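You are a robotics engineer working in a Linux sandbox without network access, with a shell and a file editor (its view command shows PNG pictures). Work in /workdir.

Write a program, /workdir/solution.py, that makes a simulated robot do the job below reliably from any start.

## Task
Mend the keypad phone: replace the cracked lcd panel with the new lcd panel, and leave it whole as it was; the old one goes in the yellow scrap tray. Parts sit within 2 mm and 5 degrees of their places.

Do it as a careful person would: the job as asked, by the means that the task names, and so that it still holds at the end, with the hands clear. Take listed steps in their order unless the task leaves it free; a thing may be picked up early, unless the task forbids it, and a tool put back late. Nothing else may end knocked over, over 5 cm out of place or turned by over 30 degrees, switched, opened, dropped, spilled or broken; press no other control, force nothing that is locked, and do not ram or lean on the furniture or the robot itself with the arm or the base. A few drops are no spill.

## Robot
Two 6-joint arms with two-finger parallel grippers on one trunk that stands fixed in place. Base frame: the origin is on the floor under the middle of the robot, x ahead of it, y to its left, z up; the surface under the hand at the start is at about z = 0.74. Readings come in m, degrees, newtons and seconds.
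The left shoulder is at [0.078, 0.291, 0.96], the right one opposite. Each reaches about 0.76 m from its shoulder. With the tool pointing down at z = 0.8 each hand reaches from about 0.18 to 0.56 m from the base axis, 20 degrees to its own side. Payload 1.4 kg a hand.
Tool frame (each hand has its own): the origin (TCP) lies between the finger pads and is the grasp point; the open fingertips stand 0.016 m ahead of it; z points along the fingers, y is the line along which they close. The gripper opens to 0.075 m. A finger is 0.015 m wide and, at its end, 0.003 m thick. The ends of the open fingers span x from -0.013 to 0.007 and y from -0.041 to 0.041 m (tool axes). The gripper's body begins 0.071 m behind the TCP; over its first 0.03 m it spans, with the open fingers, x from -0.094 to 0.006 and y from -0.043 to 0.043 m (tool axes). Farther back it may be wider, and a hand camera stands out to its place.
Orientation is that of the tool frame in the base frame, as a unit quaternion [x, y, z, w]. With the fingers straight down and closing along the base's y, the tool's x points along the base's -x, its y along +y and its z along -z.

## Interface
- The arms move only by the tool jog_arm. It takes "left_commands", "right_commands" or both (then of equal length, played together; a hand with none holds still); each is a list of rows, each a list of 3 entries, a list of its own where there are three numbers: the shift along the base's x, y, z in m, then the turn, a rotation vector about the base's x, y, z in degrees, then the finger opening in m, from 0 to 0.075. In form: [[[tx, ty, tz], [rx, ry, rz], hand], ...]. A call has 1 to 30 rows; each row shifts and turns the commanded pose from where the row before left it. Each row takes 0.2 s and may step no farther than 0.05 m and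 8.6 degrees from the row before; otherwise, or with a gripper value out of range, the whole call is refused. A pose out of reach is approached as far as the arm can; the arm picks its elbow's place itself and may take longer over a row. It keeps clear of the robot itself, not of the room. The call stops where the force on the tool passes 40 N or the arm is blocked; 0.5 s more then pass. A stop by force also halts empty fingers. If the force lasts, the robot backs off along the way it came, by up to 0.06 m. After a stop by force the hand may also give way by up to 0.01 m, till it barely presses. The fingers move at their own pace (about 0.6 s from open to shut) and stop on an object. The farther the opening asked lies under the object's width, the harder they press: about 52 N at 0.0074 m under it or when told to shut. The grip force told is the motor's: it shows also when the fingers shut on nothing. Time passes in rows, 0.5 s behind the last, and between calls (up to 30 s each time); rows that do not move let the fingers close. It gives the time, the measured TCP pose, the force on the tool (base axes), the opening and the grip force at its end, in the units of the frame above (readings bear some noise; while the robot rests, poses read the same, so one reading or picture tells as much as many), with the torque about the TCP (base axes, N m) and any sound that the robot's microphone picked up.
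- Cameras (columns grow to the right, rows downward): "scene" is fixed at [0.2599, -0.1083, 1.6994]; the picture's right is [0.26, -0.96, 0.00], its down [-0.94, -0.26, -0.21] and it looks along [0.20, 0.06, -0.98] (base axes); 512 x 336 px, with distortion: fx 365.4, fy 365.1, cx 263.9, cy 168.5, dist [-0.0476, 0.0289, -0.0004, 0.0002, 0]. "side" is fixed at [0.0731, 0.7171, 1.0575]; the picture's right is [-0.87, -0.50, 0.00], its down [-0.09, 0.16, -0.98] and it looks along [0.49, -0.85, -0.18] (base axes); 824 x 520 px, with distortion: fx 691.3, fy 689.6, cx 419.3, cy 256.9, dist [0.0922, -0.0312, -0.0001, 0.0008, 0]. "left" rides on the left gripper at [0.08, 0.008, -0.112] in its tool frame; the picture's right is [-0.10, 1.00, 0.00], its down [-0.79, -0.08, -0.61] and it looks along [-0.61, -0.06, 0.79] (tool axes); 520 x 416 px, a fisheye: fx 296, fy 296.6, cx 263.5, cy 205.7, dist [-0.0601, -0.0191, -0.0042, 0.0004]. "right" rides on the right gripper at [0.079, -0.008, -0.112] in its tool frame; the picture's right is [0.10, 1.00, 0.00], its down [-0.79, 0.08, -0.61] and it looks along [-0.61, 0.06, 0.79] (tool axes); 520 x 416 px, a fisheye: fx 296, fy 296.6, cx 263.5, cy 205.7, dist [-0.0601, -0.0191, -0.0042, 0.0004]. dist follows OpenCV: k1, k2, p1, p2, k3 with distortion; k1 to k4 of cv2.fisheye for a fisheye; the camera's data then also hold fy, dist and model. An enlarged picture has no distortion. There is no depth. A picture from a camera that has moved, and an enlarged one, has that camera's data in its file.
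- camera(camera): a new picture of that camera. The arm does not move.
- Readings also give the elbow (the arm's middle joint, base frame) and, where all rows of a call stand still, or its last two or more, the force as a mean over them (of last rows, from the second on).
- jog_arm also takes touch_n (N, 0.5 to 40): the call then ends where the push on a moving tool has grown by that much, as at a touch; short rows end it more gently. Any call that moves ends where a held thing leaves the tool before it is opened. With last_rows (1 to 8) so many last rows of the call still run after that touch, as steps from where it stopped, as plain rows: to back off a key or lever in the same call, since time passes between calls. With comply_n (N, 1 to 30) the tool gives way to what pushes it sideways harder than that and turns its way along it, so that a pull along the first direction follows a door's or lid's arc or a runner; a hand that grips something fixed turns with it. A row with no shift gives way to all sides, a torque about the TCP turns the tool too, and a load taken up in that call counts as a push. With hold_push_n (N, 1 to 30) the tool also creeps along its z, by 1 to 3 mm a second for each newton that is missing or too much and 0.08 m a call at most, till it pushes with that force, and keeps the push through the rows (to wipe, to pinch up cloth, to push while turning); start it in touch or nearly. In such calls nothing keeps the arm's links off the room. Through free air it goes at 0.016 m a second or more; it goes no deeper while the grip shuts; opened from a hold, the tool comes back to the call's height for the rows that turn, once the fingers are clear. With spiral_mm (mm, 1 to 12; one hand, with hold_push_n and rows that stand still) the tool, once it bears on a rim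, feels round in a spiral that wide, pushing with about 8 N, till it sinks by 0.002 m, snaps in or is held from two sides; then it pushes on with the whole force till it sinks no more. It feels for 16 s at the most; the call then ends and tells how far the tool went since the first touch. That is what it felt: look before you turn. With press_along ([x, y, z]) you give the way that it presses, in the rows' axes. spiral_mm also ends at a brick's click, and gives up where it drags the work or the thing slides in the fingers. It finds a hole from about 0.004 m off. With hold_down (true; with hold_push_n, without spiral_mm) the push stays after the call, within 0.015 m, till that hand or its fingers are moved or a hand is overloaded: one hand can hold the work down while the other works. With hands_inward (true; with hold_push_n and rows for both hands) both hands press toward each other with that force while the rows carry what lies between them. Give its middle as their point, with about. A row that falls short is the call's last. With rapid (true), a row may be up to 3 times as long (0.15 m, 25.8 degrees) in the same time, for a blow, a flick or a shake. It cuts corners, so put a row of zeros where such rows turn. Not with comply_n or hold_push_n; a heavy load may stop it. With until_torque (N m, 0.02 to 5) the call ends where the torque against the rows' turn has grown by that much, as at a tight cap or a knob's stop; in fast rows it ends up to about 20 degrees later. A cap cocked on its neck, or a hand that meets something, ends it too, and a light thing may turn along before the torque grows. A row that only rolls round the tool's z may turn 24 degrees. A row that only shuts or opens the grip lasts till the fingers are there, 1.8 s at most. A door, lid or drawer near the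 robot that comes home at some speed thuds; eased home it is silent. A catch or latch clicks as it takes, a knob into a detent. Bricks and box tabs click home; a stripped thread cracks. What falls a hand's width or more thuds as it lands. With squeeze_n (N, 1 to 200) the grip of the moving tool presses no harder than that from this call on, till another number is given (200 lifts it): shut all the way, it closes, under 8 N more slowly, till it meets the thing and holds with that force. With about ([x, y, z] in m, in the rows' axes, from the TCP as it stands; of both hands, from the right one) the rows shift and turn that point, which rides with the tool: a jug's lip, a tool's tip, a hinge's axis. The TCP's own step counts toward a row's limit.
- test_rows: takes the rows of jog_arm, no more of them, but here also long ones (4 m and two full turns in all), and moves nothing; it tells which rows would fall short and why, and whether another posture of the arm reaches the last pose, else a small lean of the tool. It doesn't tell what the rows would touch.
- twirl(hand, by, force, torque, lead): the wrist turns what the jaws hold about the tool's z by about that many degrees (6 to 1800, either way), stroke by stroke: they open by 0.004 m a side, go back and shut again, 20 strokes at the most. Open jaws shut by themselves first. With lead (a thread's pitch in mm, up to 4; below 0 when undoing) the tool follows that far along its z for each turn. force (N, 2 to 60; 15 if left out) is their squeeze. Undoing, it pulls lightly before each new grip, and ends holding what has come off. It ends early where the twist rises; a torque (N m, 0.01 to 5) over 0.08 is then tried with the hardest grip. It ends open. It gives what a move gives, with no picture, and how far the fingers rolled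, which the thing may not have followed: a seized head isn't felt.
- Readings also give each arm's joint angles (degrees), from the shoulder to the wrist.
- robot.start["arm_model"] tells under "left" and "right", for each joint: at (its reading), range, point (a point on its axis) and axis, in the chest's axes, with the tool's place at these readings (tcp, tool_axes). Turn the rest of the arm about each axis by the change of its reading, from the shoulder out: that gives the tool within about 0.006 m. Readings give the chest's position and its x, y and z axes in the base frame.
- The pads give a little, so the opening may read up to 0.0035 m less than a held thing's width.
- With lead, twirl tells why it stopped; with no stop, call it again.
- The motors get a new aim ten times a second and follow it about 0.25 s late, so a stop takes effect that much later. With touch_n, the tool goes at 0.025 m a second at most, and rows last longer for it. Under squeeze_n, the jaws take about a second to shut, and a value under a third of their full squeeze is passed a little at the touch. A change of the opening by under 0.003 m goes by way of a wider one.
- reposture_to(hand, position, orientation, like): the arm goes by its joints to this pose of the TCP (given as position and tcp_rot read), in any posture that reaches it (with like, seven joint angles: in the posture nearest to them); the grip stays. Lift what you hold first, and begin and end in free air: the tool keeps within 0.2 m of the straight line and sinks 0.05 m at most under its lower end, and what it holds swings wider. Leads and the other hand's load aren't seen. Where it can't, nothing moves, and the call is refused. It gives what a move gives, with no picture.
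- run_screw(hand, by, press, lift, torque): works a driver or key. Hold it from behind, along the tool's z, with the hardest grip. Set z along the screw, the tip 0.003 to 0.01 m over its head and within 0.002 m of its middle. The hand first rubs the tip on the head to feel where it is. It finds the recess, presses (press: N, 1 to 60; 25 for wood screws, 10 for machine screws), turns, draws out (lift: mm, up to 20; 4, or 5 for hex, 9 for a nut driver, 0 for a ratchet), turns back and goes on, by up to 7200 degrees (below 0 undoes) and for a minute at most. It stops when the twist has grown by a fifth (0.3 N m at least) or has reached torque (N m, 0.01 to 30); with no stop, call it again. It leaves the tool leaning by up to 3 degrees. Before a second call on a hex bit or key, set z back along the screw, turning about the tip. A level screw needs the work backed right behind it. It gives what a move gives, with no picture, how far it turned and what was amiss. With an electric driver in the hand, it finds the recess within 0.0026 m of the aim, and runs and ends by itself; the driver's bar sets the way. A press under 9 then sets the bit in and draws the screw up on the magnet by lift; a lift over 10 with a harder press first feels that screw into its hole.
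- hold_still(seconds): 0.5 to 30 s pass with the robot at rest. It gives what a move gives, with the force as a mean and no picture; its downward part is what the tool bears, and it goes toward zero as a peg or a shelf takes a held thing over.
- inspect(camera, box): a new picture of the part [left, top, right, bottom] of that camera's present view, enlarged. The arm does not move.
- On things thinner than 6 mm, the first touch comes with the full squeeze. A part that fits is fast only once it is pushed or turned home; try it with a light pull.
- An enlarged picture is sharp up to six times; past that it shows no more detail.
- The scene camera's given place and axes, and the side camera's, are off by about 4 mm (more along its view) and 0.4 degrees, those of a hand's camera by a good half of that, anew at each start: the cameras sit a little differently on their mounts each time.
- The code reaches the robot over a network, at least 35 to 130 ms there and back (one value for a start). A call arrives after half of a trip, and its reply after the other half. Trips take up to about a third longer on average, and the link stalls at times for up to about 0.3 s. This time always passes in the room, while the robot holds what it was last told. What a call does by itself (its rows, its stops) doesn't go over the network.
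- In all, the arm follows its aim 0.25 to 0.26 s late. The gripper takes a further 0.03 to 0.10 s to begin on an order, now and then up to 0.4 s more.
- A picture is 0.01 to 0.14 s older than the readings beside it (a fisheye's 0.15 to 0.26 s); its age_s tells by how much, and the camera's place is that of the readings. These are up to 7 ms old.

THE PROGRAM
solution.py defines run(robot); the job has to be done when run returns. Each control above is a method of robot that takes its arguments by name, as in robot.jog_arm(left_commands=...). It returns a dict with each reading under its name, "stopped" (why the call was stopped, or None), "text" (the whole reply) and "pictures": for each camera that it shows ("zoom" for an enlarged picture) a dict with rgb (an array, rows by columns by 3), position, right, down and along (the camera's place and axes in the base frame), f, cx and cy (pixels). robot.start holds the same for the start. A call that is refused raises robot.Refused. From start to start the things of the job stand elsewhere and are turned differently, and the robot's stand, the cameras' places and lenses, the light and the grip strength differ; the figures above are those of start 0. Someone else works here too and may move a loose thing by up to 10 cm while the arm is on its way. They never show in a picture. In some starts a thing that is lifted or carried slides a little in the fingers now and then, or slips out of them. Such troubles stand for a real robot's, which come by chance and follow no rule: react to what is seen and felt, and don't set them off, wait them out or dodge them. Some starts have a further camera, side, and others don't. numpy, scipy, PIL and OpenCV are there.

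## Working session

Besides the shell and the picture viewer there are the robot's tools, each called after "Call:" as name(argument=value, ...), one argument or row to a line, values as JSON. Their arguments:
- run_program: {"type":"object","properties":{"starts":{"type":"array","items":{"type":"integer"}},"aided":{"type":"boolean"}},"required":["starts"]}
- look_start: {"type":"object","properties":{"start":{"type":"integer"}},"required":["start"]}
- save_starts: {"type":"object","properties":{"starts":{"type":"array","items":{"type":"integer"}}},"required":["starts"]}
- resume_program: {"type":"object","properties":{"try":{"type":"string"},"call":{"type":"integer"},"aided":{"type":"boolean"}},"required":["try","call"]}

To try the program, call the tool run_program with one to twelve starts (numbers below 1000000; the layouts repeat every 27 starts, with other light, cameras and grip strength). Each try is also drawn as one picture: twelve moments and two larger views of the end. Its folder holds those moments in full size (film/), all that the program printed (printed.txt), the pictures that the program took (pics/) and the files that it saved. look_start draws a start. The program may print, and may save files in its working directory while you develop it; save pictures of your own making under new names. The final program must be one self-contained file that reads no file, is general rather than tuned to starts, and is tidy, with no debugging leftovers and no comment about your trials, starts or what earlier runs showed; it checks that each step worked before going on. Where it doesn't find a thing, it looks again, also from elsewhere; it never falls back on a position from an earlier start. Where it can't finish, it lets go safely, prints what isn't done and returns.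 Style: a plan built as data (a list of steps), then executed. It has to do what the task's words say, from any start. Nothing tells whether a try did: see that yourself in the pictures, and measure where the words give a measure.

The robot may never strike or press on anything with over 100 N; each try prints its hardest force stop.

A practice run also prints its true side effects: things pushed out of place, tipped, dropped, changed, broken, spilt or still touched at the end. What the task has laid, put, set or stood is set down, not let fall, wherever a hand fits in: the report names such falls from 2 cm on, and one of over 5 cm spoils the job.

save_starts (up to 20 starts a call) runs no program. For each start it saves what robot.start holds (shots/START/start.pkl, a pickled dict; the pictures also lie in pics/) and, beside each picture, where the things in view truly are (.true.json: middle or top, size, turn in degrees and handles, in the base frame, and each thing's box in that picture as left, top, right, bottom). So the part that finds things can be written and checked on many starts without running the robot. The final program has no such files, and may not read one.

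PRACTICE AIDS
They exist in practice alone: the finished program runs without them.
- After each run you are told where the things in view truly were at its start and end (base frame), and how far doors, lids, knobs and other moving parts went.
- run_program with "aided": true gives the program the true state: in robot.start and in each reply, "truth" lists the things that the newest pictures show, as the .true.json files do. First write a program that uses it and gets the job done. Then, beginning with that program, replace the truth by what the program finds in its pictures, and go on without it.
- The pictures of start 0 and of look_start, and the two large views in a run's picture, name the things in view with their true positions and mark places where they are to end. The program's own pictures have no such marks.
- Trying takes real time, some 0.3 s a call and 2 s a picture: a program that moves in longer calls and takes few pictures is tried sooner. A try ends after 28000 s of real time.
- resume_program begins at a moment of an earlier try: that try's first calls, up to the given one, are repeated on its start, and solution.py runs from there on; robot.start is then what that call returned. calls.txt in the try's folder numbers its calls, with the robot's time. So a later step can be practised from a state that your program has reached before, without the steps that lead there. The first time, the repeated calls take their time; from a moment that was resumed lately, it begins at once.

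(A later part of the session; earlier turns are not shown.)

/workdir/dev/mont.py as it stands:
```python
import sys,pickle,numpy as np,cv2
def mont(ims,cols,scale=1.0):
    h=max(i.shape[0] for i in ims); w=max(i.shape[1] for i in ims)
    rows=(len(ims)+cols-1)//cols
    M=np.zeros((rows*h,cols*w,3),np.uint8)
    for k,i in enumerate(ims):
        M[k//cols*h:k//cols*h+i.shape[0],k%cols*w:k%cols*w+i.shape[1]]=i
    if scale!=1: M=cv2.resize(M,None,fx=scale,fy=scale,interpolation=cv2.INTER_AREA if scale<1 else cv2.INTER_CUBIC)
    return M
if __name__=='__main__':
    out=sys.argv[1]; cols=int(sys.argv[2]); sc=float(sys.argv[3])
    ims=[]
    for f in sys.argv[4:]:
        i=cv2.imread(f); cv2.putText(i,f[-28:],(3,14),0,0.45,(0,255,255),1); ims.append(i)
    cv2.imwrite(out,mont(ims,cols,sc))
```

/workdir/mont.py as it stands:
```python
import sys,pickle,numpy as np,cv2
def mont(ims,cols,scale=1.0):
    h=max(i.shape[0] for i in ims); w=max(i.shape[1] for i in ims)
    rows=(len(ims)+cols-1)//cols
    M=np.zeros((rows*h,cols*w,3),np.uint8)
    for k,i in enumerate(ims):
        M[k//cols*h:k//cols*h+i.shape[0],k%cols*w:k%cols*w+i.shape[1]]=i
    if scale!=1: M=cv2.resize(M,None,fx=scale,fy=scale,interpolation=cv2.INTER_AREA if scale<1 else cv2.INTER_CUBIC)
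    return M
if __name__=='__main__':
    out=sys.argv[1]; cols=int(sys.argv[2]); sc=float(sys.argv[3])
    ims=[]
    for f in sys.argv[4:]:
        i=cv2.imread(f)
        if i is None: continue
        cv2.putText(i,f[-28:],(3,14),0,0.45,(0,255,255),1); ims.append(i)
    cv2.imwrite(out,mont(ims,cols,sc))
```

```bash
cd /workdir; sed -n 1,290p src/g_job.py
```

```text
# ---------------------------------------------------------------- the job

FREE_Z = BENCH_Z + 105
CARRY_Z = BENCH_Z + 48
HEADROOM = 16
WHOLE_PHONE = HOLDER + COVER.shape.at(COVER.seat)
HELD_DOUBT = (0.5, 1, 0.4, 3, 1.5, 1)
SYNC_DOUBT = (10, 10, 10, 0.25, 0.3, 0.3)


def grip_pose(grip, height=0.0):
    """The tip's pose in a part's frame, with the fingers' lowest corner at that height."""
    return pointing((0, 0, height + 5.5 * abs(np.sin(np.radians(grip[1])))), *grip)


def apart(first, second):
    return np.linalg.norm((first - second)[:2, 3])


def best_of(options, merit, enough):
    """The first option whose merit is enough, or else the best."""
    rated = []
    for option in options:
        rated.append((merit(option), option))
        if rated[-1][0] >= enough:
            break
    return max(rated, key=lambda each: each[0])[1]


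def is_new(picture, pose):
    """Whether the panel at that pose bears the green dot, which may be pale with glare."""
    dot, face = (np.median(np.log1p(picture.sample(picture.project(rim.at(pose).points)[None])[0]) @ (-1, 1, 0))
                 for rim in (circle(0, -10.5, 3, 3), rectangle((-12, 12), (-20, 6), 3)))
    return dot - face > 0.06


def tumbled(part, pose):
    """Poses round the given one, turned and tipped, in which a fallen part may lie."""
    tips = [spin(*angles) for angles in ((0, 0), (0, 12), (0, -12), (0, 28), (0, -28), (10, 0), (-10, 0))]
    return [guess @ shift(z=-part.corners(tip)[:, 2].min()) @ tip for guess in about(level(pose), np.arange(-32, 33, 8)) for tip in tips]


@dataclass
class Load:
    arm: Arm
    part: Part
    grip: tuple
    held: np.ndarray  # the part's pose in the tip's frame

    @property
    def pose(self):
        return self.arm.tip @ self.held

    def tip_for(self, pose):
        return pose @ inverse(self.held)


class Job:
    def __init__(self, robot):
        self.robot = robot
        self.arms = [Arm(robot, side) for side in ("left", "right")]
        self.scene = Picture(robot.start["pictures"]["scene"])
        self.poses, self.parked, self.fast, self.fallen = {}, set(), set(), set()
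        self.bare = self.strange = None  # the cells where the bench is free, and those where something may stand tall
        self.misses = []  # (thing, pose) where a close look did not show it
        self.load = None

    # ------------------------------------------------------------ moving about

    def heights(self, but=None):
        """How high things stand over the bench, cell by cell."""
        heights = np.where(self.strange, 70.0, 6.0 * ~self.bare)
        for thing, pose in self.poses.items():
            heights[under(thing.corners(pose, 6 if isinstance(thing, Part) else 12))] = 0
        for thing, pose in self.poses.items():
            for box in thing.shape.boxes if thing is not but else ():
                points = carry(pose, corners(*box))
                heights = np.maximum(heights, under(points) * (points[:, 2].max() - BENCH_Z))
        return heights

    def travel(self, arm, goal):
        """Takes the hand to goal: high up when it is empty, and no higher than it must with a load."""
        for other in self.arms:
            if other is not arm:
                self.park(other)
        self.parked.discard(arm.side)
        if not self.load:
            return arm.go(arm.raised(arm.tip, FREE_Z), arm.raised(goal, FREE_Z), arm.raised(goal, 0), pace=35)
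        poses, heights, lifts = [arm.tip, *(pose for pose, _ in arm.way(arm.tip, arm.joints, goal, 12))], self.heights(), []
        for pose in poses:
            reach = self.load.part.corners(pose @ self.load.held, (22, 16))
            lowest = min(self.load.part.corners(pose @ self.load.held)[:, 2].min(), pose[2, 3])
            lifts.append(min(heights[under(reach)].max(initial=0) + HEADROOM, 48) + BENCH_Z - lowest + pose[2, 3])
        arm.go(*(arm.raised(shift(z=max(lifts[max(i - 1, 0):i + 2]) - pose[2, 3]) @ pose, 0) for i, pose in enumerate(poses)), arm.raised(goal, 0), pace=14)

    def park(self, arm):
        """Takes the hand out of the scene camera's view of the bench."""
        if arm.side not in self.parked:
            side = np.sign(arm.shoulder[1])
            arm.go(arm.raised(arm.tip, FREE_Z), pointing(arm.shoulder * (1, 1, 0) + (135, 160 * side, BENCH_Z + 200), 180 + 45 * side, 0), pace=40)
            self.parked.add(arm.side)

    def look_out(self, arm, place):
        """Brings the hand to where its camera has a clear view of that place."""
        toward = arm.bearing(place) + 180
        self.travel(arm, pointing((*place[:2], BENCH_Z + 130) + turn((0, 0, toward)) @ (80, 0, 0), toward, -20))

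    # ------------------------------------------------------------ looking

    def scene_zoom(self, points, margin=0):
        return Picture(self.robot.inspect(camera="scene", box=self.scene.box_round(points, margin))["pictures"]["zoom"])

    def outlooks(self):
        """Views of the bench, first the scene camera's and then the hands': (pictures, what hides, how to enlarge)."""
        for arm in self.arms:
            self.park(arm)
        yield [self.scene_zoom(corners((280, y, BENCH_Z), (720, y + 340, BENCH_Z))) for y in (-260, 80)], (), self.scene_zoom
        for arm, (ahead, inward) in itertools.product(self.arms, ((480, 200), (330, 280), (330, 50), (520, 0))):
            self.look_out(arm, arm.shoulder + (ahead, -inward * np.sign(arm.shoulder[1]), 0))
            yield [arm.look()], arm.blocks(), arm.look

    def search(self, *things):
        """Finds things anywhere on the bench."""
        things = [thing for thing in things if thing not in self.poses]
        for pictures, blocks, enlarge in self.outlooks() if things else ():
            if not blocks:
                colours = TopView(pictures).colours
                self.bare = cv2.medianBlur(colours["bench"].astype(np.uint8), 7) > 0
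                self.strange = cv2.medianBlur((colours["bench"] | colours["dark"] | colours["pale"]).astype(np.uint8), 7) == 0
            for thing in things:
                spots = TopView(pictures, thing.size[2], blocks).spots(thing.pattern)
                misses = [pose for missed, pose in self.misses if missed is thing]
                spots = [(score + 0.04 * len(misses) - 0.15 * sum(apart(pose, miss) < 15 for miss in misses), pose) for score, pose in spots]
                for score, pose in sorted(spots, key=lambda spot: -spot[0]):
                    trace("search", thing.name, score, pose[:3, 3], heading(pose))
                    if thing is PHONE and score > 0.7:
                        fit = locate(enlarge(thing.corners(pose), 6), WHOLE_PHONE, about(pose, (0, -4, 4)), 10, blocks,
                                     (30, 30, 0.1, 0.05, 0.05, 15))
                        trace("  holder", fit.share, fit.pose[:3, 3], heading(fit.pose))
                        score, pose = fit.share + 0.2, level(fit.pose)
                    if score > 0.7 and (thing not in PANELS or is_new(enlarge(thing.corners(pose), 6), pose) == (thing is NEW_PANEL)):
                        self.poses[thing] = self.resting(thing, pose, pictures[0].pose[:3, 3])
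                        break
            things = [thing for thing in things if thing not in self.poses]
            if not things:
                return
        if things:
            self.poses.update({thing: self.seat_of(thing) for thing in things if isinstance(thing, Part) and PHONE in self.poses})
            raise Trouble("did not find the " + ", the ".join(thing.name for thing in things))

    def resting(self, thing, pose, eye):
        """The pose of a thing that seemed from eye to lie on the bench, if really it lies in the phone."""
        if isinstance(thing, Part) and PHONE in self.poses:
            lifted = frame(pose[:3, 3] + (eye - pose[:3, 3]) * thing.seat[2, 3] / (eye[2] - BENCH_Z), pose[:3, :3])
            if (np.abs(carry(inverse(self.poses[PHONE]), lifted[:3, 3])[:2]) < (24, 70)).all():
                return lifted
        return pose

    def seat_of(self, part):
        return self.poses[PHONE] @ part.seat

    def at_phone(self, part):
        return isinstance(part, Part) and part in self.poses and apart(self.poses[part], self.seat_of(part)) < 15

    def blocks(self, arm):
        """What hides the bench from the hand's camera."""
        return arm.blocks() + (self.load.part.shape.blocks(self.load.pose) if self.load else [])

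    def look_at_phone(self, arm, span, shape=None):
        """A picture of the phone, by which the arm's readings are corrected."""
        holder = self.poses[PHONE]
        picture = arm.look(PHONE.corners(holder), 1.3 * span)
        inside = [part for part in PARTS if self.at_phone(part)]
        shape = shape or (HOLDER if set(inside) - set(PANELS) else HOLDER + OPEN_FRONT)
        shape = shape.behind(part.shape.at(shift(*carry(inverse(holder), self.poses[part][:3, 3]))) for part in inside)
        fit = locate(picture, shape, [holder], span, self.blocks(arm), LOOSE if span > 20 else SYNC_DOUBT)
        if fit.share < 0.8:
            bent = [arm.tip @ inverse(arm.actual(arm.joints + WRIST * angle)[0]) @ holder for angle in (0, -4, 4, -8, 8)]
            wide = locate(picture, shape, [guess for pose in bent for guess in about(pose, (0, -4, 4), (0, -8, 8))], 35, self.blocks(arm), keep=12, enough=0.8)
            trace("  wide", fit.share, fit.count, wide.share, wide.count)
            fit = max(fit, wide, key=lambda each: each.count)
        tip = arm.tip
        snap("phone", picture, tip=tip, width=arm.width, fit=fit.pose)
        if fit.share < 0.6:
            raise Trouble(f"the {arm.side} hand's camera does not make out the holder")
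        arm.is_really_at(holder @ inverse(fit.pose) @ tip)
        trace("  sync", arm.side, fit.share, fit.count, gap(arm.tip, tip))
        picture.pose = arm.tip @ arm.mount
        return picture

    def see(self, arm, part, span=6):
        """Measures a thing that lies about where it is thought to be."""
        pose = self.poses[part]
        if self.at_phone(part):
            picture = self.look_at_phone(arm, span)
            if part.size[1] < 60:
                picture = arm.look(part.corners(pose), 20)
            fit = max((refit(picture, part.shape, guess, self.blocks(arm), (3, 3, 1, 2, 1, 3), 8) for guess in (self.seat_of(part), pose)),
                      key=lambda each: each.share)
        elif part is TRAY:
            picture = arm.look(part.corners(pose), 2 * span)
            fit = cover_patch(picture, "yellow", part.shape.outline.points, pose, span)
        else:
            picture = arm.look(part.corners(pose), 2 * span)
            guesses = about(pose, (0, -7, 7), (0, 7)) if span > 8 else [pose]
            fit = locate(picture, part.shape, guesses, span, self.blocks(arm), (30, 30, 8, 5, 5, 15), keep=6)
        if part is not TRAY and fit.share < 0.72:
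            trace("  poor", fit.share, fit.pose[:3, 3])
            wide = arm.look(part.corners(pose, 45))
            found = locate(wide, part.shape, tumbled(part, pose), 45, self.blocks(arm), keep=16)
            snap("wide", wide, tip=arm.tip, width=arm.width, fit=found.pose, part=part.name, guess=pose)
            trace("  wide", found.share, found.count, found.pose[:3, 3])
            if found.share > fit.share:
                picture, fit = wide, found
        snap("see", picture, tip=arm.tip, width=arm.width, fit=fit.pose, part=part.name, guess=pose)
        trace("  see", part.name, fit.share, fit.count, "moved", gap(fit.pose, pose), "at", fit.pose[:3, 3], "tilt", tilt(fit.pose), "seat", gap(fit.pose, self.seat_of(part)) if self.at_phone(part) else "")
        mistaken = part in PANELS and not self.at_phone(part) and is_new(picture, fit.pose) != (part is NEW_PANEL)
        if fit.share < (0.85 if part is TRAY else 0.68) or mistaken:
            self.misses.append((part, self.poses.pop(part)))
            raise Trouble(f"the {part.name} is not where it was")
        self.poses[part] = fit.pose

    def see_load(self):
        """Measures how the part sits in the fingers."""
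        arm, part, pose = self.load.arm, self.load.part, self.load.pose
        picture = arm.look(part.corners(pose), 16)
        fit = refit(picture, part.shape, pose, arm.blocks(), HELD_DOUBT, 12)
        snap("load", picture, tip=arm.tip, width=arm.width, fit=fit.pose, part=part.name, guess=pose)
        trace("  load", part.name, fit.share, fit.count, "w", arm.width, "moved", gap(fit.pose, pose), "held", gap(inverse(fit.pose) @ arm.tip, grip_pose((270, 0))))
        if fit.share < 0.55:
            raise Trouble(f"the {part.name} does not sit right in the fingers")
        self.load.held = inverse(arm.tip) @ fit.pose

    # ------------------------------------------------------------ choosing hand, grip and place

    def free_spot(self, part, wish):
        """The pose nearest to wish, and turned like it, where the bench has room for the part and the fingers."""
        taken = ~self.bare
        for thing, pose in self.poses.items():
            if thing is not part:
                taken = taken | under(thing.corners(pose))
        middle = np.array(taken.shape) // 2
        kernel = under(part.corners(frame(GRID[tuple(middle)], wish[:3, :3]), (22, 12)))
        kernel = kernel[middle[0] - 50:middle[0] + 51, middle[1] - 50:middle[1] + 51].astype(np.float32)
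        clash = kernel.sum() - cv2.filter2D((~taken).astype(np.float32), -1, kernel, borderType=cv2.BORDER_CONSTANT)
        return frame(GRID.reshape(-1, 3)[(np.linalg.norm(GRID - wish[:3, 3], axis=2) + 3 * clash).argmin()], wish[:3, :3])

    @staticmethod
    def facing(arm, place, grip):
        """The level pose at place in which that grip leaves the wrist unrolled."""
        return frame(place, turn((0, 0, arm.bearing(place) + 180 - grip[0])))

    @property
    def between_arms(self):
        middle = (self.arms[0].shoulder + self.arms[1].shoulder) * (0.5, 0.5, 0) + (290, 0, BENCH_Z)
        return middle + np.array([(0, 0, 0), (45, -50, 0), (45, 50, 0), (0, -90, 0), (0, 90, 0)])

    def aside(self, part, arm, grip):
        """Where to lay a part down: the big ones side by side next to the holder, the one that comes off last the nearest."""
        holder, heights = self.poses[PHONE], self.heights(part)
        wishes = [self.facing(arm, place, grip) for place in self.between_arms]
        if part not in PANELS:
            inward = (self.arms[0].shoulder - holder[:3, 3]) * (1, 1, 0)
            across = 80 + 72 * (BOARD, HOUSING, COVER).index(part)
            spot = self.free_spot(part, shift(*inward * across / max(abs(inward @ holder[:3, 0]), 300)) @ holder)
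            wishes.insert(0, spot @ spin(z=min(0, self.arms[0].bearing(spot[:3, 3]) - self.arms[0].bearing(holder[:3, 3]))))
        return best_of((self.free_spot(part, wish) for wish in wishes), lambda spot: self.room(arm, spot @ grip_pose(grip), heights), -1)

    def in_tray(self, arm, grip):
        tray = self.poses[TRAY]
        toward = carry(inverse(tray), arm.shoulder) * (1, 1, 0)
        place = carry(tray, toward / np.linalg.norm(toward) * (7, 15, 0) + (0, 0, TRAY_FLOOR))
        for lean in (0, 6, 12):
            axis = turn((0, 0, arm.bearing(place))) @ (0, -lean, 0)
            goal = moved(self.facing(arm, place, grip), np.r_[0, 0, 23 * np.sin(np.radians(lean)), axis])
            if arm.posture(goal @ grip_pose(grip, 30))[1] > 8:
                break
        return goal

    @staticmethod
    def room(arm, tip, heights):
        """How well the arm manages that pose: the joints' margin up to 2, less if the camera comes near the trunk or something on the bench."""
        camera = carry(tip, arm.mount[:3, 3])
        margin = min(arm.posture(shift(z=20) @ tip)[1], (camera[0] - arm.shoulder[0] - 140) / 4, 2)
        near = (np.linalg.norm(GRID[..., :2] - camera[:2], axis=2) < 50) & (BENCH_Z + heights + 25 > camera[2])
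        return margin - min(0.02 * near.sum(), 6)

    @staticmethod
    def crowding(part, pose, grip, heights):
        """How deep the fingers would have to go into other things to take the part with that grip."""
```

```bash
cd /workdir; sed -n 290,570p src/g_job.py
```

```text
        """How deep the fingers would have to go into other things to take the part with that grip."""
        hull = carry(pose @ grip_pose(grip), finger_hull(part.width(grip), part.width(grip) + part.loose.spare))
        return max(0, (BENCH_Z + heights[cells_of(hull)] - hull[:, 2]).max() - 2)

    def best_way(self, part, pose, grips, goal_of):
        """(merit, arm, grip) for a move of the part from pose; the merit is below zero where it strains the arm."""
        ways, heights, in_seat = [], self.heights(part), apart(pose, self.seat_of(part)) < 15
        for arm, (rank, grip) in itertools.product(self.arms, enumerate(grips)):
            margin = self.room(arm, pose @ grip_pose(grip), heights)
            if margin > -12:
                margin = min(margin, self.room(arm, goal_of(arm, grip) @ grip_pose(grip), heights))
                margin -= 0 if in_seat else min(0.8 * self.crowding(part, pose, grip, heights), 8)
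            ways.append((margin - 0.05 * rank, arm, grip))
        return max(ways, key=lambda way: way[0])

    def fetch(self, part, goal_of, for_phone=False):
        """Takes the part with a hand and a grip that reach goal_of(arm, grip), if need be by way of a place between the arms."""
        self.search(part)
        grips = part.grips if for_phone else part.loose_grips + part.grips
        first_grips = part.grips if self.at_phone(part) else part.loose_grips + part.grips
        merit, arm, grip = self.best_way(part, self.poses[part], [grip for grip in grips if grip in first_grips], goal_of)
        trace("direct", merit, arm.side, grip)

        def relays():
            for place, azimuth in itertools.product(self.between_arms[:3], (180, 210, 150, 240, 120)):
                stop = self.free_spot(part, frame(place, turn((0, 0, azimuth - part.grips[0][0]))))
                yield stop, self.best_way(part, self.poses[part], first_grips, lambda *_: stop), self.best_way(part, stop, grips, goal_of)

        if merit < -1.5:
            stop, first, second = best_of(relays(), lambda relay: min(relay[1][0], relay[2][0]), 0)
            trace("relay", first[0], second[0], stop[:3, 3], heading(stop), first[1].side, first[2], second[1].side, second[2])
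            if min(first[0], second[0]) > merit + 1:
                self.pick(part, *first[1:])
                self.set_down(stop)
                merit, arm, grip = second
        if merit < -12:
            raise Trouble(f"no hand can take the {part.name} where it has to go")
        self.pick(part, arm, grip)

    # ------------------------------------------------------------ handling

    def pick(self, part, arm, grip):
        trace("PICK", part.name, arm.side, grip, "n", self.robot.n)
        hold = part.in_phone if self.at_phone(part) else part.loose
        width = part.width(grip)
        arm.opening = width + hold.spare
        self.travel(arm, shift(z=40) @ self.poses[part] @ grip_pose(grip, hold.height))
        self.see(arm, part, 16 if self.at_phone(part) else 25)
        if not self.at_phone(part) and part.corners(self.poses[part])[:, 2].min() > BENCH_Z + 4:
            hold = replace(hold, height=-0.3, lands=False)
        in_part = grip_pose(grip, hold.height)
        if self.room(arm, self.poses[part] @ in_part, self.heights(part)) < -14:
            raise Trouble(f"the {part.name} lies badly for that grip")
        hover = 5 if hold is part.in_phone else max(5, part.size[2] + 1)
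        arm.go(shift(z=hover + 12) @ self.poses[part] @ in_part, pace=10)
        within = np.array((2.0, min(1.3, hold.spare / 5), 1.0, 0.8, 1.5, 1.3))
        for look in range(4):
            goal = arm.over(self.poses[part] @ in_part, hover if hold.lands or not look else 0)
            if look and (np.abs(arm.off(goal)[0]) < 1.3 * within).all():
                break
            arm.settle(goal, within if look else 2 * within)
            trace("  lined", arm.off(goal)[0], "n", self.robot.n)
            self.see(arm, part)
        if hold.lands:
            arm.land(hover, 5)
        arm.grip(0, squeeze_n=part.squeeze)
        trace("  grip", arm.width, "n", self.robot.n, gap(self.poses[part] @ in_part, arm.tip))
        if not -3 < arm.width - width < 1.5:
            raise Trouble(f"the fingers missed the {part.name}")
        held = inverse(arm.tip) @ self.poses.pop(part)
        held[1:3, 3] = 0, inverse(in_part)[2, 3] if hold.lands else held[2, 3]
        self.load, arm.heard = Load(arm, part, grip, held), ""
        self.fast.discard(part)
        arm.go(arm.lifted(20), pace=4)
        self.see_load()

    def let_go(self, spare):
        arm = self.load.arm
        self.poses[self.load.part], self.load = self.load.pose, None
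        arm.grip(arm.width + spare, 2)
        arm.go(arm.lifted(30), pace=6)

    def set_down(self, pose):
        arm, part = self.load.arm, self.load.part
        trace("SET DOWN", part.name, pose[:3, 3], "n", self.robot.n)
        self.travel(arm, arm.over(self.load.tip_for(pose), 22))
        self.see_load()
        goal = self.load.tip_for(pose)
        arm.settle(arm.over(goal, 8), (4, 4, 2.5, 1.5, 1.5, 4))
        if apart(arm.tip, goal) > 25:
            raise Trouble(f"the {arm.side} hand does not get to where the {part.name} is to lie")
        arm.land(arm.tip[2, 3] - goal[2, 3], beyond=20)
        arm.bear()
        self.let_go(10)
        self.poses[part] = level(self.poses[part])
        self.poses[part][2, 3] = BENCH_Z

    def misplacement(self, part, pose):
        """How far a part's corners lie beside its seat, and how high each of them lies over it."""
        errors = part.corners(inverse(self.poses[PHONE]) @ pose) - part.corners(part.seat)
        trace("  home?", errors[::2].ravel())
        return np.abs(errors[:, :2]).max(), errors[:, 2]

    def seated(self, part):
        """Whether a look shows the part down in its seat."""
        if not self.at_phone(part):
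            return False
        _, arm, grip = self.best_way(part, self.seat_of(part), part.grips, lambda *_: self.seat_of(part))
        view = shift(z=30) @ self.seat_of(part) @ grip_pose(grip)
        if np.linalg.norm(gap(view, arm.tip)) > 20:
            self.travel(arm, view)
        self.see(arm, part, 12)
        beside, heights = self.misplacement(part, self.poses[part])
        return max(beside, heights.max()) < (2.0 if part in self.fast else 1.3)

    def has_caught(self, arm, part):
        """Whether the part's catches were heard to take."""
        if arm.heard.rfind("snap") > arm.heard.rfind("pop"):
            self.fast.add(part)
        return part in self.fast

    def bring_home(self):
        """One try at putting the held part into its seat."""
        arm, part = self.load.arm, self.load.part
        touch = self.seat_of(part) @ part.lead
        within = np.array((0.6, 0.6, 1.0, 0.6, 0.6, 0.4))
        self.see_load()
        held = self.load.held
        for _ in range(6):
            self.look_at_phone(arm, 6)
            goal = arm.over(touch @ inverse(held), 3)
            trace("  seat", gap(arm.tip @ held, self.seat_of(part)))
            if (np.abs(arm.off(goal, held[:3, 3])[0]) < 1.3 * within).all():
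                break
            arm.settle(goal, within, held[:3, 3], tries=7)
            trace("  lined", arm.off(goal, held[:3, 3])[0], "n", self.robot.n)
        arm.land(3, 2)
        arm.bear([(*self.poses[PHONE][:3, :3] @ push[:3], push[3]) for push in part.pushes])
        if self.has_caught(arm, part):
            return True
        unloaded = arm.errors
        try:
            self.see_load()
            self.look_at_phone(arm, 6)
            beside, heights = self.misplacement(part, self.load.pose)
        finally:
            arm.assume(unloaded)
        return beside < part.play and heights.mean() < 1.3

    def recover(self):
        """Frees the hands: what is still held is set down on the bench."""
        if any(arm.stopped for arm in self.arms):
            for arm in self.arms:
                arm.regain()
        if self.load:
            arm, part = self.load.arm, self.load.part
            arm.grip(0)
            if arm.width > part.width(self.load.grip) - 5:
                arm.go(arm.lifted(12), pace=4)
                self.set_down(self.aside(part, arm, self.load.grip))
            else:
                self.poses[part], self.load = level(self.load.pose), None
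                self.poses[part][2, 3] = BENCH_Z
                self.fallen.add(part)
        for arm in self.arms:
            if arm.side not in self.parked:
                arm.grip(min(max(arm.width + 8, 40), 75))
                arm.go(arm.raised(arm.tip, CARRY_Z), pace=8)

    # ------------------------------------------------------------ the plan's steps

    def prepare(self):
        for arm in self.arms:
            self.park(arm)
            if not arm.find_fingers():
                raise Trouble(f"the {arm.side} hand's camera does not make out the fingers")
        self.search(PHONE, TRAY, NEW_PANEL)
        for part in (COVER, HOUSING, BOARD, OLD_PANEL):
            self.poses[part] = self.seat_of(part)
        for arm in self.arms[::-1]:
            self.look_out(arm, self.poses[PHONE][:3, 3])
            self.look_at_phone(arm, 30, WHOLE_PHONE)

    def set_aside(self, part):
        self.search(part)
        if self.at_phone(part):
            self.fetch(part, lambda arm, grip: self.aside(part, arm, grip))
            arm = self.load.arm
            self.set_down(self.aside(part, arm, self.load.grip))
            self.see(arm, part, 12)

    def scrap(self, part):
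        self.search(TRAY, part)
        if not self.scrapped(part):
            self.fetch(part, self.in_tray)
            arm, grip = self.load.arm, self.load.grip
            self.travel(arm, shift(z=CARRY_Z - BENCH_Z) @ self.load.tip_for(self.in_tray(arm, grip)))
            self.see(arm, TRAY, 20)
            self.set_down(self.in_tray(arm, grip))
            del self.poses[TRAY], self.poses[part]
            self.search(TRAY, part)
        if not self.scrapped(part):
            raise Trouble(f"the {part.name} does not lie in the tray")

    def scrapped(self, part):
        return (np.abs(carry(inverse(self.poses[TRAY]), self.poses[part][:3, 3])[:2]) < (29, 39)).all()

    def fit(self, part):
        self.search(part)
        if self.seated(part):
            return
        seat = self.seat_of(part)
        self.fetch(part, lambda *_: seat, for_phone=True)
        arm = self.load.arm
        if carry(inverse(self.load.pose), arm.tip[:3, 3])[2] < min(part.in_phone.height, 0) - 1:
            raise Trouble(f"the {part.name} sits too deep in the fingers")
        trace("FIT", part.name, "n", self.robot.n)
        self.travel(arm, shift(z=20) @ self.load.tip_for(seat))
        for _ in range(4):
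            if self.bring_home():
                break
            arm.go(shift(z=10) @ arm.tip, pace=3)
        else:
            raise Trouble(f"the {part.name} does not go into its seat")
        self.let_go(6 if part is NEW_PANEL else 14)
        self.poses[part] = seat
        if not self.seated(part):
            raise Trouble(f"the {part.name} is not down in its seat")

    def snap_on(self, part):
        """Fits a part with catches; if they were not heard to take, presses on it with the shut fingers."""
        self.fit(part)
        if part in self.fast:
            return
        _, arm, grip = self.best_way(part, self.seat_of(part), part.grips, lambda *_: self.seat_of(part))
        goal = self.seat_of(part) @ grip_pose(grip, part.size[2])
        arm.grip(4, 4)
        arm.settle(arm.over(goal, 5), (3, 3, 1.5, 2, 2, 5))
        arm.land(5)
        arm.bear(PRESS)
        self.has_caught(arm, part)
        arm.opening = 60
        arm.go(shift(z=10) @ arm.tip, shift(z=20) @ goal, pace=4)
        if not self.seated(part):
            raise Trouble(f"the {part.name} does not stay shut")

    def finish(self):
        for arm in self.arms:
            self.park(arm)


PLAN = (("find the phone, the scrap tray and the new panel", Job.prepare),
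        ("take off the cover", Job.set_aside, COVER),
        ("take off the rear housing", Job.set_aside, HOUSING),
        ("take out the board", Job.set_aside, BOARD),
        ("put the cracked panel in the scrap tray", Job.scrap, OLD_PANEL),
        ("fit the new panel", Job.fit, NEW_PANEL),
        ("put the board back", Job.fit, BOARD),
        ("snap the rear housing on", Job.snap_on, HOUSING),
        ("snap the cover on", Job.snap_on, COVER),
        ("draw the hands clear", Job.finish))
TRIES = 5


def carry_out(job, title, action, *things):
    for attempt in range(TRIES):
        try:
            if attempt:
                job.recover()
            action(job, *things)
            return True
        except (Trouble, job.robot.Refused) as trouble:
            print(f"{title}: {trouble}")
            trace("TROUBLE", title, trouble, "n", job.robot.n)
    return False
```

```bash
cd /workdir; cat dev/devtools.py dev/ehead.py dev/all.py dev/e13.py dev/r.sh dev/sum.sh dev/sn.py; ls runs/035_start2 runs/035_start2/*/ | head -80
```

```text
import pickle as _pk, os as _os
np.set_printoptions(precision=2,suppress=True,linewidth=250,floatmode='fixed')
_TF=[]; _REC=[]
def trace(*a):
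    if not _TF: _TF.append(open('trace.txt','w'))
    print(*[round(float(x),2) if isinstance(x,(float,np.floating)) else x for x in a],flush=True,file=_TF[0])
_TG=[]
def trace2(*a):
    if not _TG: _TG.append(open('trace2.txt','w'))
    print(_REC[0].n if _REC else '',*a,flush=True,file=_TG[0])
THINGS={t.name:t for t in (PHONE,TRAY,*PARTS)}
def arm_state(a): return {k:v for k,v in vars(a).items() if k not in('robot','lens','reply','play')}
def job_state(j):
    d={k:v for k,v in vars(j).items() if k not in('robot','arms','scene','poses','load','bare','strange','fast','fallen','misses','travel')}
    d2=dict(fast=[t.name for t in j.fast],fallen=[t.name for t in j.fallen])
    return dict(arms=[arm_state(a) for a in j.arms],poses={t.name:p for t,p in j.poses.items()},load=j.load and (j.load.arm.side,j.load.part.name,j.load.grip,j.load.held),more=d,sets=d2)
class Recorder:
    def __init__(s,robot): s.r=robot; s.start=robot.start; s.Refused=robot.Refused; s.log=[]; s.n=0; s.job=None; s.states={}; _REC.append(s)
    def keep(s):
        if s.job: s.states[s.n]=_pk.dumps(job_state(s.job))
    def __getattr__(s,name):
        def f(**kw):
            s.keep()
            r=getattr(s.r,name)(**kw); s.n+=1
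            s.log.append((name,kw,{k:v for k,v in r.items() if k!='pictures'}))
            if r.get('stopped') or r.get('heard'): trace('  [call %d]'%s.n,r.get('stopped'),r.get('heard'))
            return r
        return f
SNAPS={}
def snap(tag,picture,**more):
    k='%03d%s'%(_REC[0].n if _REC else 0,tag); SNAPS[k]=dict(vars(picture),**more); SNAPS[k]['rgb']=picture.rgb.astype(np.uint8)
def save_all(rec):
    rec.keep(); _pk.dump(dict(start=rec.start,log=rec.log,snaps=SNAPS,states=rec.states,room=(rec.job.bare,rec.job.strange) if rec.job else None),open('log.pkl','wb'))
def show(a,tag=''): trace(tag,'n',a.robot.n,'tip',a.tip[:3,3],'aim-q',a.aim-a.joints,'F',a.force,'w',a.width)
def resume(robot,run,call):
    d=_pk.load(open('/workdir/runs/%s/log.pkl'%run,'rb')); robot.start=d['start']; robot.n=call
    st=_pk.loads(d['states'][call]); j=robot.job=Job(robot); j.bare,j.strange=d["room"]; j.__dict__.update(st['more'])
    for a,v in zip(j.arms,st['arms']): a.__dict__.update(v)
    j.poses={THINGS[k]:p for k,p in st['poses'].items()}
    if st['load']: j.load=Load(j.arms[st['load'][0]=='right'],THINGS[st['load'][1]],*st['load'][2:])
    for k,v in st['sets'].items(): setattr(j,k,{THINGS[n] for n in v})
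    return j
def steps(job,first=0,last=99):
    for step in PLAN[first:last]:
        trace('=====',step[0],'n',job.robot.n)
        if not carry_out(job,*step): print('not done:',step[0]); trace('GAVE UP'); return
    trace('===== end n',job.robot.n)
def fixed(job,cam,tag,lo,hi,M=None):
    P=Picture(job.robot.start['pictures'][cam]); p=Picture(job.robot.inspect(camera=cam,box=P.box_round(carry(job.poses[PHONE] if M is None else M,corners(lo,hi)),5))['pictures']['zoom']); snap(tag,p)

def dropping(job,choose,salt=0):
    "opens the fingers in mid-carry where choose(part, count, rng) gives a share of the way"
    rng=np.random.default_rng(int(job.scene.rgb.sum())%100003+salt); counts={}; travel=job.travel
    def trav(arm,goal):
        if not job.load: return travel(arm,goal)
        part=job.load.part; counts[part]=counts.get(part,0)+1; share=choose(part,counts[part],rng)
        if share is None: return travel(arm,goal)
        play=arm.play
        def cut(aims,**o):
            del arm.play; k=max(1,int(share*(len(aims)-4))); aims=np.array(aims[:k+3])
            poses=[arm.forward(a)[0]@inverse(TCP_TO_TIP) for a in (arm.aim,*aims)]
            rows=[[(s[:3]/1000).tolist(),s[3:].tolist(),0.0 if i<k else (arm.width+3)/1000] for i,s in enumerate(gap(b,a) for a,b in zip(poses,poses[1:]))]
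            for f in range(0,len(rows),30): arm.read(job.robot.jog_arm(**{arm.side+'_commands':rows[f:f+30]},rapid=True))
            arm.aim=aims[-1]; arm.opening=arm.width; arm.stopped=bool(arm.reply['stopped'])
            trace('DROPPED',part.name,share,carry(inverse(job.poses[PHONE]),job.load.pose[:3,3]),'n',job.robot.n)
            raise Trouble('dropped on purpose')
        arm.play=cut
        return travel(arm,goal)
    job.travel=trav
def run(robot):
    import traceback
    rec=Recorder(robot)
    try: main(rec)
    except Exception as e: trace('CRASH',traceback.format_exc()); print('CRASH',repr(e)[:200])
    save_all(rec)
def main(robot):
    job=robot.job=Job(robot); steps(job)
def main(robot):
    job=robot.job=Job(robot); dropping(job,lambda part,n,rng: rng.uniform(0,0.75) if n==1 else None)
    job.prepare()
    for part in (COVER,HOUSING,BOARD):
        try: job.set_aside(part)
        except Trouble as t:
            trace('TROUBLE',t); job.recover(); arm=job.arms[0]; job.park(arm)
            snap('scene',job.scene_zoom(carry(job.poses[PHONE],corners((-170,-90,0),(50,130,0)))))
            try:
                job.travel(arm,shift(z=55)@job.poses[part]@grip_pose((270,0))); job.see(arm,part,25)
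            except Trouble as t: trace('TROUBLE',t)
            if part in job.poses and job.at_phone(part): break
#!/bin/bash
# r.sh run call first [last] : build a resuming solution
cat > /workdir/dev/res.py <<X
def main(robot):
    job=resume(robot,'$1',$2); steps(job,$3,${4:-99})
X
/workdir/mk.sh dev/ehead.py dev/res.py
#!/bin/bash
for d in "$@"; do for r in /workdir/runs/${d}_*; do echo "## $(basename $r)"; grep -a "=====\|TROUBLE\|GAVE\|\[call\|CRASH\|DROPPED" $r/trace.txt | sed 's/===== //; s/^\([a-z]* [a-z]* [a-z]* [a-z]*\)[a-z ,]* n \([0-9]*\)$/\1@\2/' | tr '\n' ';' | cut -c1-1800; echo; grep -a -A12 Traceback $r/printed.txt | tail -8; done; done
# usage: sn.py run key [key...] : draws the fits of the snaps whose names start with the keys
from off import *
def shown(p,k,sc=1.0):
    im=None; bl=hand_blocks(p.tip,p.width) if hasattr(p,'tip') else []
    if hasattr(p,'fit'):
        sh=THINGS[p.part].shape if hasattr(p,'part') else (finger_shape(p.width) if 'fing' in k else HOLDER)
        im=draw(p,carry(p.fit,sh.seen(p,p.fit,[] if 'fing' in k else bl)[0]),(255,0,255),sc)
    else: im=draw(p,np.zeros((0,3)),sc=sc)
    cv2.putText(im,k,(3,14),0,.5,(0,255,255),1); return im
if __name__=='__main__':
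    S=rsn(sys.argv[1]); keys=sys.argv[2:]
    if not keys: print(list(S))
    else:
        ks=[k for q in keys for k in S if k.startswith(q) or q==k[3:]]
        out([shown(S[k],k,1.0 if len(ks)>4 else 1.5) for k in ks],3 if len(ks)>4 else 2)
runs/035_start2:
calls.txt
film
film.png
log.pkl
pics
printed.txt
solution.py
trace.txt
trace2.txt

runs/035_start2/film/:
00_0s.png
01_16s.png
02_31s.png
03_38s.png
04_51s.png
05_65s.png
06_78s.png
07_91s.png
08_103s.png
09_109s.png
10_122s.png
11_133s.png

runs/035_start2/pics/:
000_left.json
000_left.png
000_right.json
000_right.png
000_scene.json
000_scene.png
000_side.json
000_side.png
002_zoom.json
002_zoom.png
005_zoom.json
005_zoom.png
006_zoom.json
006_zoom.png
007_zoom.json
007_zoom.png
008_zoom.json
008_zoom.png
009_zoom.json
009_zoom.png
012_zoom.json
012_zoom.png
016_zoom.json
016_zoom.png
018_zoom.json
018_zoom.png
023_zoom.json
023_zoom.png
026_zoom.json
026_zoom.png
030_zoom.json
030_zoom.png
038_zoom.json
038_zoom.png
041_zoom.json
041_zoom.png
043_zoom.json
043_zoom.png
049_zoom.json
049_zoom.png
051_zoom.json
051_zoom.png
055_zoom.json
055_zoom.png
063_zoom.json
063_zoom.png
066_zoom.json
066_zoom.png
068_zoom.json
068_zoom.png
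073_zoom.json
073_zoom.png
085_zoom.json
085_zoom.png
```

```bash
cd /workdir; cat runs/035_start2/trace.txt | cut -c1-220; cat runs/035_start2/printed.txt | head -40; cd dev; python3 sn.py 035_start2
```

```text
fingers left 0.97 [-0.03  0.21 -2.24  0.03 -0.13 -0.00] [0.06 0.03 0.11 0.06 0.08 0.08]
fingers right 0.97 [ 1.28  3.34  2.55 -0.15 -0.01  0.13] [0.06 0.04 0.13 0.06 0.08 0.08]
search phone 0.95 [534.00 140.00 740.00] 0.0
  holder 0.94 [533.74 138.39 740.08] 0.05
search scrap tray 0.93 [588.00 -64.00 740.00] 15.0
search new panel 0.94 [460.00 -72.00 740.00] 7.5
  sync right 0.89 156 [ 1.47  3.97  1.97  0.35 -2.60  2.31]
  sync left 0.82 146 [ 2.14 -3.33 -0.02 -1.50  1.68  2.51]
direct 2.0 left (270, 0)
PICK cover left (270, 0) n 13
  sync left 0.92 143 [ 1.12  0.11 -0.11  0.38 -0.07  0.31]
  see cover 0.83 89 moved [ 0.34 -0.01 -0.59  0.11  0.47 -0.06] at [534.08 138.38 773.49] tilt 0.48 seat [ 0.34 -0.01 -0.59  0.11  0.47 -0.06]
  lined [ 0.70 -1.57 -0.94  0.43  0.59 -0.00] n 18
  sync left 0.92 119 [-0.54  0.54 -0.67 -0.15 -0.14  0.05]
  see cover 0.94 100 moved [-0.08  0.12 -0.34 -0.21  0.17  0.00] at [534.00 138.50 773.15] tilt 0.64 seat [ 0.26  0.11 -0.93 -0.10  0.63 -0.05]
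  lined [ 0.99 -0.28 -0.41  0.15  0.06  0.08] n 21
  sync left 0.91 117 [-0.04 -0.09 -0.02 -0.05 -0.02 -0.01]
  see cover 0.92 97 moved [ 0.01  0.01 -0.02 -0.03 -0.14 -0.02] at [534.01 138.51 773.13] tilt 0.51 seat [ 0.26  0.12 -0.95 -0.13  0.50 -0.08]
  grip 48.0 n 23 [ 0.32 -0.81  0.17 -0.05 -0.29 -0.09]
  [call 24] None pop
  load cover 0.86 77 w 48.0 moved [ 0.09 -0.10  0.26 -0.05 -0.05 -0.04] held [-0.07  0.91  0.97  0.10  0.34  0.14]
SET DOWN cover [310.00 214.00 740.00] n 25
DROPPED cover 0.42 [-87.12  38.06  20.50] n 26
TROUBLE dropped on purpose
  see cover 0.85 91 moved [14.23 -7.85 -1.44  0.13  0.29  0.47] at [461.16 168.91 738.56] tilt 0.32 seat 
direct 2.0 left (270, 0)
PICK rear housing left (270, 0) n 33
  sync left 0.9 153 [ 0.58  1.42  0.60  0.12 -0.03  0.20]
  see rear housing 0.91 163 moved [ 0.12  0.33 -1.06  0.26  0.49 -0.00] at [533.86 138.72 766.02] tilt 0.56 seat [ 0.12  0.33 -1.06  0.26  0.49 -0.00]
  lined [-0.10 -0.02 -0.34 -0.12  0.27 -0.03] n 39
  sync left 0.93 139 [-0.53 -0.80 -0.07  0.11 -0.08 -0.13]
  see rear housing 0.94 160 moved [ 0.02 -0.04  0.07 -0.02 -0.13 -0.04] at [533.88 138.68 766.10] tilt 0.43 seat [ 0.13  0.29 -0.98  0.24  0.36 -0.04]
  lined [-0.95 -0.55  0.41 -0.00  0.04 -0.02] n 41
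  sync left 0.92 138 [ 0.19 -0.57  0.01 -0.06 -0.04 -0.08]
  see rear housing 0.92 157 moved [ 0.01 -0.02 -0.04 -0.05 -0.06 -0.02] at [533.89 138.67 766.05] tilt 0.36 seat [ 0.15  0.28 -1.03  0.19  0.30 -0.06]
  grip 47.5 n 43 [ 0.03  1.69 -0.69  0.00  0.05  0.08]
  [call 44] None pop
  load rear housing 0.9 139 w 47.5 moved [ 0.01 -0.15  0.30 -0.11 -0.06 -0.05] held [-0.00 -1.55  2.10  0.10  0.01 -0.03]
SET DOWN rear housing [382.00 190.00 740.00] n 45
DROPPED rear housing 0.51 [-86.82  33.20  34.39] n 46
TROUBLE dropped on purpose
  see rear housing 0.72 91 moved [ 26.77 -10.95   2.92   3.14   7.45  -0.72] at [473.72 160.83 742.92] tilt 8.09 seat 
direct 2.0 left (270, 0)
PICK board left (270, 0) n 53
  sync left 0.88 148 [ 0.29  1.34  0.12 -0.01  0.02  0.31]
  see board 0.91 134 moved [0.11 0.34 0.05 0.25 0.29 0.02] at [533.85 138.73 768.63] tilt 0.38 seat [0.11 0.34 0.05 0.25 0.29 0.02]
  lined [ 1.06  0.63  1.85 -0.19  0.41  0.24] n 58
  sync left 0.94 131 [-0.87 -1.77 -0.15  0.06 -0.01 -0.28]
  see board 0.89 126 moved [ 0.01 -0.12  0.25 -0.22 -0.08 -0.06] at [533.87 138.61 768.88] tilt 0.21 seat [ 0.12  0.22  0.30  0.04  0.20 -0.04]
  lined [ 0.65 -0.22 -0.06  0.34  0.39 -0.08] n 68
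  sync left 0.95 132 [ 0.56  1.13 -0.12  0.02 -0.03  0.15]
  see board 0.85 120 moved [ 0.36 -0.01 -0.07  0.08  0.25  0.05] at [534.22 138.60 768.81] tilt 0.47 seat [0.48 0.21 0.23 0.11 0.46 0.01]
   land 5 5 sank 5.67 ahead [-0.02  3.03  0.11  0.04  0.03  0.00] lag 1.48 push 1.7 F [-5.70  1.70  5.80]
  grip 41.0 n 71 [-0.19 -1.71  0.49 -0.15 -0.17 -0.09]
  load board 0.78 101 w 40.9 moved [ 0.15  0.14 -0.08 -0.47 -1.41  0.16] held [-0.20  1.59 -1.90  0.62  1.58 -0.06]
SET DOWN board [390.00 166.00 740.00] n 73
DROPPED board 0.15 [-23.74   3.16  46.46] n 74
TROUBLE dropped on purpose
  poor 0.46 [530.16 142.38 738.30]
  wide 0.64 74 [533.51 170.10 730.55]
  see board 0.64 74 moved [22.53 29.57 -9.45 10.59 -8.81  0.94] at [533.51 170.10 730.55] tilt 13.78 seat 
TROUBLE the board is not where it was
['002fingers_left', '004fingers_right', '010phone', '013phone', '015phone', '015see', '019phone', '019see', '022phone', '022see', '025load', '031scene', '033see', '035phone', '035see', '040phone', '040see', '042phone', '042see', '045load', '051scene', '053see', '055phone', '055see', '059phone', '059see', '069phone', '069see', '073load', '079scene', '082wide', '082see']
```

```bash
cd /workdir; cat dev/off.py; cat dev/sub.py; cat dev/slides.py; ls dev; ls shots | head -40
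```

```text
import sys,pickle,json,glob
sys.path.insert(0,'/workdir/dev'); sys.path.insert(0,'/workdir')
from core import *
from mont import mont
def start(s): return pickle.load(open(f'/workdir/shots/{s}/start.pkl','rb'))
def things(s):
    th={}
    for f in glob.glob(f'/workdir/shots/{s}/pics/*.true.json'):
        for t in json.load(open(f))['things']: th[t['name']]=t
    return th
def log(run):
    g=sorted(glob.glob(f'/workdir/runs/{run}*/log.pkl')); return pickle.load(open(g[0],'rb'))
def pic(d):
    p=Picture.__new__(Picture); p.__dict__.update(d); p.rgb=p.rgb.astype(np.float32); return p
def snaps(run): return {k:pic(v) for k,v in log(run)['snaps'].items()}
def ortho(p,M,z,xr,yr,res=0.1,gain=1,tick=5,label=''):
    "view of the plane z of the frame M; columns along +y, rows along +x"
    X,Y=np.meshgrid(np.arange(xr[0],xr[1],res),np.arange(yr[0],yr[1],res),indexing='ij')
    u=p.project(carry(M,np.c_[X.ravel(),Y.ravel(),np.full(X.size,z)])).reshape(*X.shape,2).astype(np.float32)
    im=cv2.remap(p.rgb[...,::-1].astype(np.uint8),u[...,0],u[...,1],cv2.INTER_CUBIC)
    if gain!=1: im=(255*(im/255.)**(1/gain)).astype(np.uint8)
    im=np.ascontiguousarray(im); st=max(1,tick//5)
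    for y in range(int(np.ceil(yr[0])),int(yr[1])):
        if y%st: continue
        c=int(round((y-yr[0])/res)); cv2.line(im,(c,0),(c,12 if y%tick==0 else 5),(0,255,255),1)
        if y%tick==0: cv2.putText(im,str(y),(c-8,24),0,.38,(0,255,255),1)
    for x in range(int(np.ceil(xr[0])),int(xr[1])):
        if x%st: continue
        c=int(round((x-xr[0])/res)); cv2.line(im,(0,c),(12 if x%tick==0 else 5,c),(0,255,255),1)
        if x%tick==0: cv2.putText(im,str(x),(14,c+4),0,.38,(0,255,255),1)
    if label: cv2.putText(im,label,(40,im.shape[0]-8),0,.5,(255,0,255),1)
    return im
def draw(p,P,col=(0,255,0),sc=2,im=None,gain=1):
    if im is None:
        im=cv2.resize(p.rgb[...,::-1].astype(np.uint8),None,fx=sc,fy=sc,interpolation=cv2.INTER_CUBIC)
        if gain!=1: im=(255*(im/255.)**(1/gain)).astype(np.uint8)
    for u in p.project(P):
        if np.abs(u).max()<5000: cv2.circle(im,tuple(np.round(((u+.5)*sc-.5)*16).astype(int)),18,col,-1,cv2.LINE_AA,4)
    return im
def out(ims,cols,sc=1,name='m'): cv2.imwrite(f'/workdir/v/{name}.jpg',mont(ims,cols,sc),[1,92])
F0=shift(530,92,740)
from scipy.optimize import least_squares
def shapefit(S,Ms,model,s0,free,rngs=(8,5,3,2,2),blocks=lambda k:(),refine=(),own=lambda s:()):
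    "S: name->Picture, Ms: name->pose of the model. Fits shape parameters (and poses named in refine)."
    s=dict(s0); Ms=dict(Ms); groups=sorted(set(refine.values())) if refine else []
    for rng in rngs:
        obs={}
        for k,M in Ms.items():
            p=S[k]; o=model(s).at(M); eye=p.pose[:3,3]; sight=eye-o.points
            facing=(sight*o.outward).sum(1)/np.linalg.norm(sight,axis=1); u=p.project(o.points)
            bl=list(blocks(k))+[(M,a,b) for a,b in own(s)]+(hand_blocks(p.tip,getattr(p,'width',75)) if hasattr(p,'tip') else [])
            ok=(facing<o.slack)&p.holds(u,6)&~screened(eye,o.points,bl)
            t=p.project(o.points+0.05*o.along)-u; n=t[:,::-1]*(1,-1)/(np.linalg.norm(t,axis=1)[:,None]+1e-9)
            off,st=find_edges(p,u,n,rng); ok&=st>2.5
            obs[k]=((u+n*off[:,None])[ok],n[ok],ok)
        def res(x):
            t=dict(s); t.update(zip(free,x)); P=model(t).points; r=[]
            for k,M in Ms.items():
                e,n,ok=obs[k]
                if k in refine: i=groups.index(refine[k]); M=M@nudged(x[len(free)+6*i:len(free)+6*i+6])
                if ok.any(): r.append(((S[k].project(carry(M,P[ok]))-e)*n).sum(1))
            r.append(0.1*(x[:len(free)]-[s0[f] for f in free])); r.append(x[len(free):]*0.3)
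            return np.concatenate(r)
        o=least_squares(res,np.r_[[s[f] for f in free],np.zeros(6*len(groups))],loss='cauchy',f_scale=max(0.4,rng/5),max_nfev=20)
        s.update(zip(free,o.x))
        for k in refine:
            i=groups.index(refine[k]); Ms[k]=Ms[k]@nudged(o.x[len(free)+6*i:len(free)+6*i+6])
    print({f:round(float(s[f]),2) for f in free},'med',round(np.median(np.abs(o.fun)),2),len(o.fun))
    return s,Ms
def rlog(name): return pickle.load(open(f'/workdir/runs/{name}/log.pkl','rb'))
def rsn(name): return {k:pic(v) for k,v in rlog(name)['snaps'].items()}
def tpose(t,z=None): c=np.array(t.get('centre',t.get('top')))*1000; return frame((c[0],c[1],740 if z is None else z),turn((0,0,t['yaw']+90)))
def sub(f,*pairs):
    f='/workdir/src/'+f; s=open(f).read()
    for a,b in pairs:
        assert s.count(a)==1,(f,s.count(a),a)
        s=s.replace(a,b)
    open(f,'w').write(s)
def between(f,a,b,new):
    f='/workdir/src/'+f; s=open(f).read(); i=s.index(a); j=s.index(b,i+1) if b else len(s); open(f,'w').write(s[:i]+new+s[j:])
import re,sys,glob
import numpy as np
for run in sys.argv[1:]:
  for f in sorted(glob.glob(f'/workdir/runs/{run}_*/trace.txt')):
    o=[]; first=False; n=0
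    for l in open(f,errors='ignore'):
        if l.startswith('PICK'): first=True; n+=1
        m=re.match(r'  load (.*?) ([\d.]+) \d+ w ([\d.]+) moved \[(.*?)\]',l)
        if m:
            v=np.array(m[4].split(),float)
            if np.abs(v[:3]).max()>1.2 or np.abs(v[3:]).max()>2.5: o.append(f"{m[1].split()[-1]}{'(1st)' if first else ''} {m[2]} {np.round(v,1).tolist()}")
            first=False
        if 'left the tool' in l and '[call' in l: o.append('DROP')
    print(f.split('/')[-2],'picks',n,'; '.join(o))
__pycache__
all.py
core.py
devtools.py
e1.py
e10.py
e11.py
e12.py
e13.py
e2.py
e3.py
e4.py
e5.py
e6.py
e7.py
e8.py
e9.py
ed.py
ehead.py
fit.py
kin.py
lab.py
lg.py
mont.py
off.py
plot.py
r.sh
res.py
slides.py
sn.py
sub.py
sum.sh
t1.py
t10.py
t11.py
t12.py
t13.py
t14.py
t15.py
t16.py
t17.py
t18.py
t19.py
t2.py
t20.py
t21.py
t22.py
t23.py
t24.py
t25.py
t26.py
t27.py
t28.py
t29.py
t3.py
t30.py
t4.py
t5.py
t6.py
t7.py
t8.py
t9.py
trace.txt
0
1
10
11
12
13
14
15
16
17
18
19
2
20
21
22
23
24
25
26
3
4
5
6
7
8
9
```

```bash
cd /workdir/dev; python3 sn.py 035_start2 031scene 033see 051scene 053see 079scene 082wide
```

```text
(no output)
```

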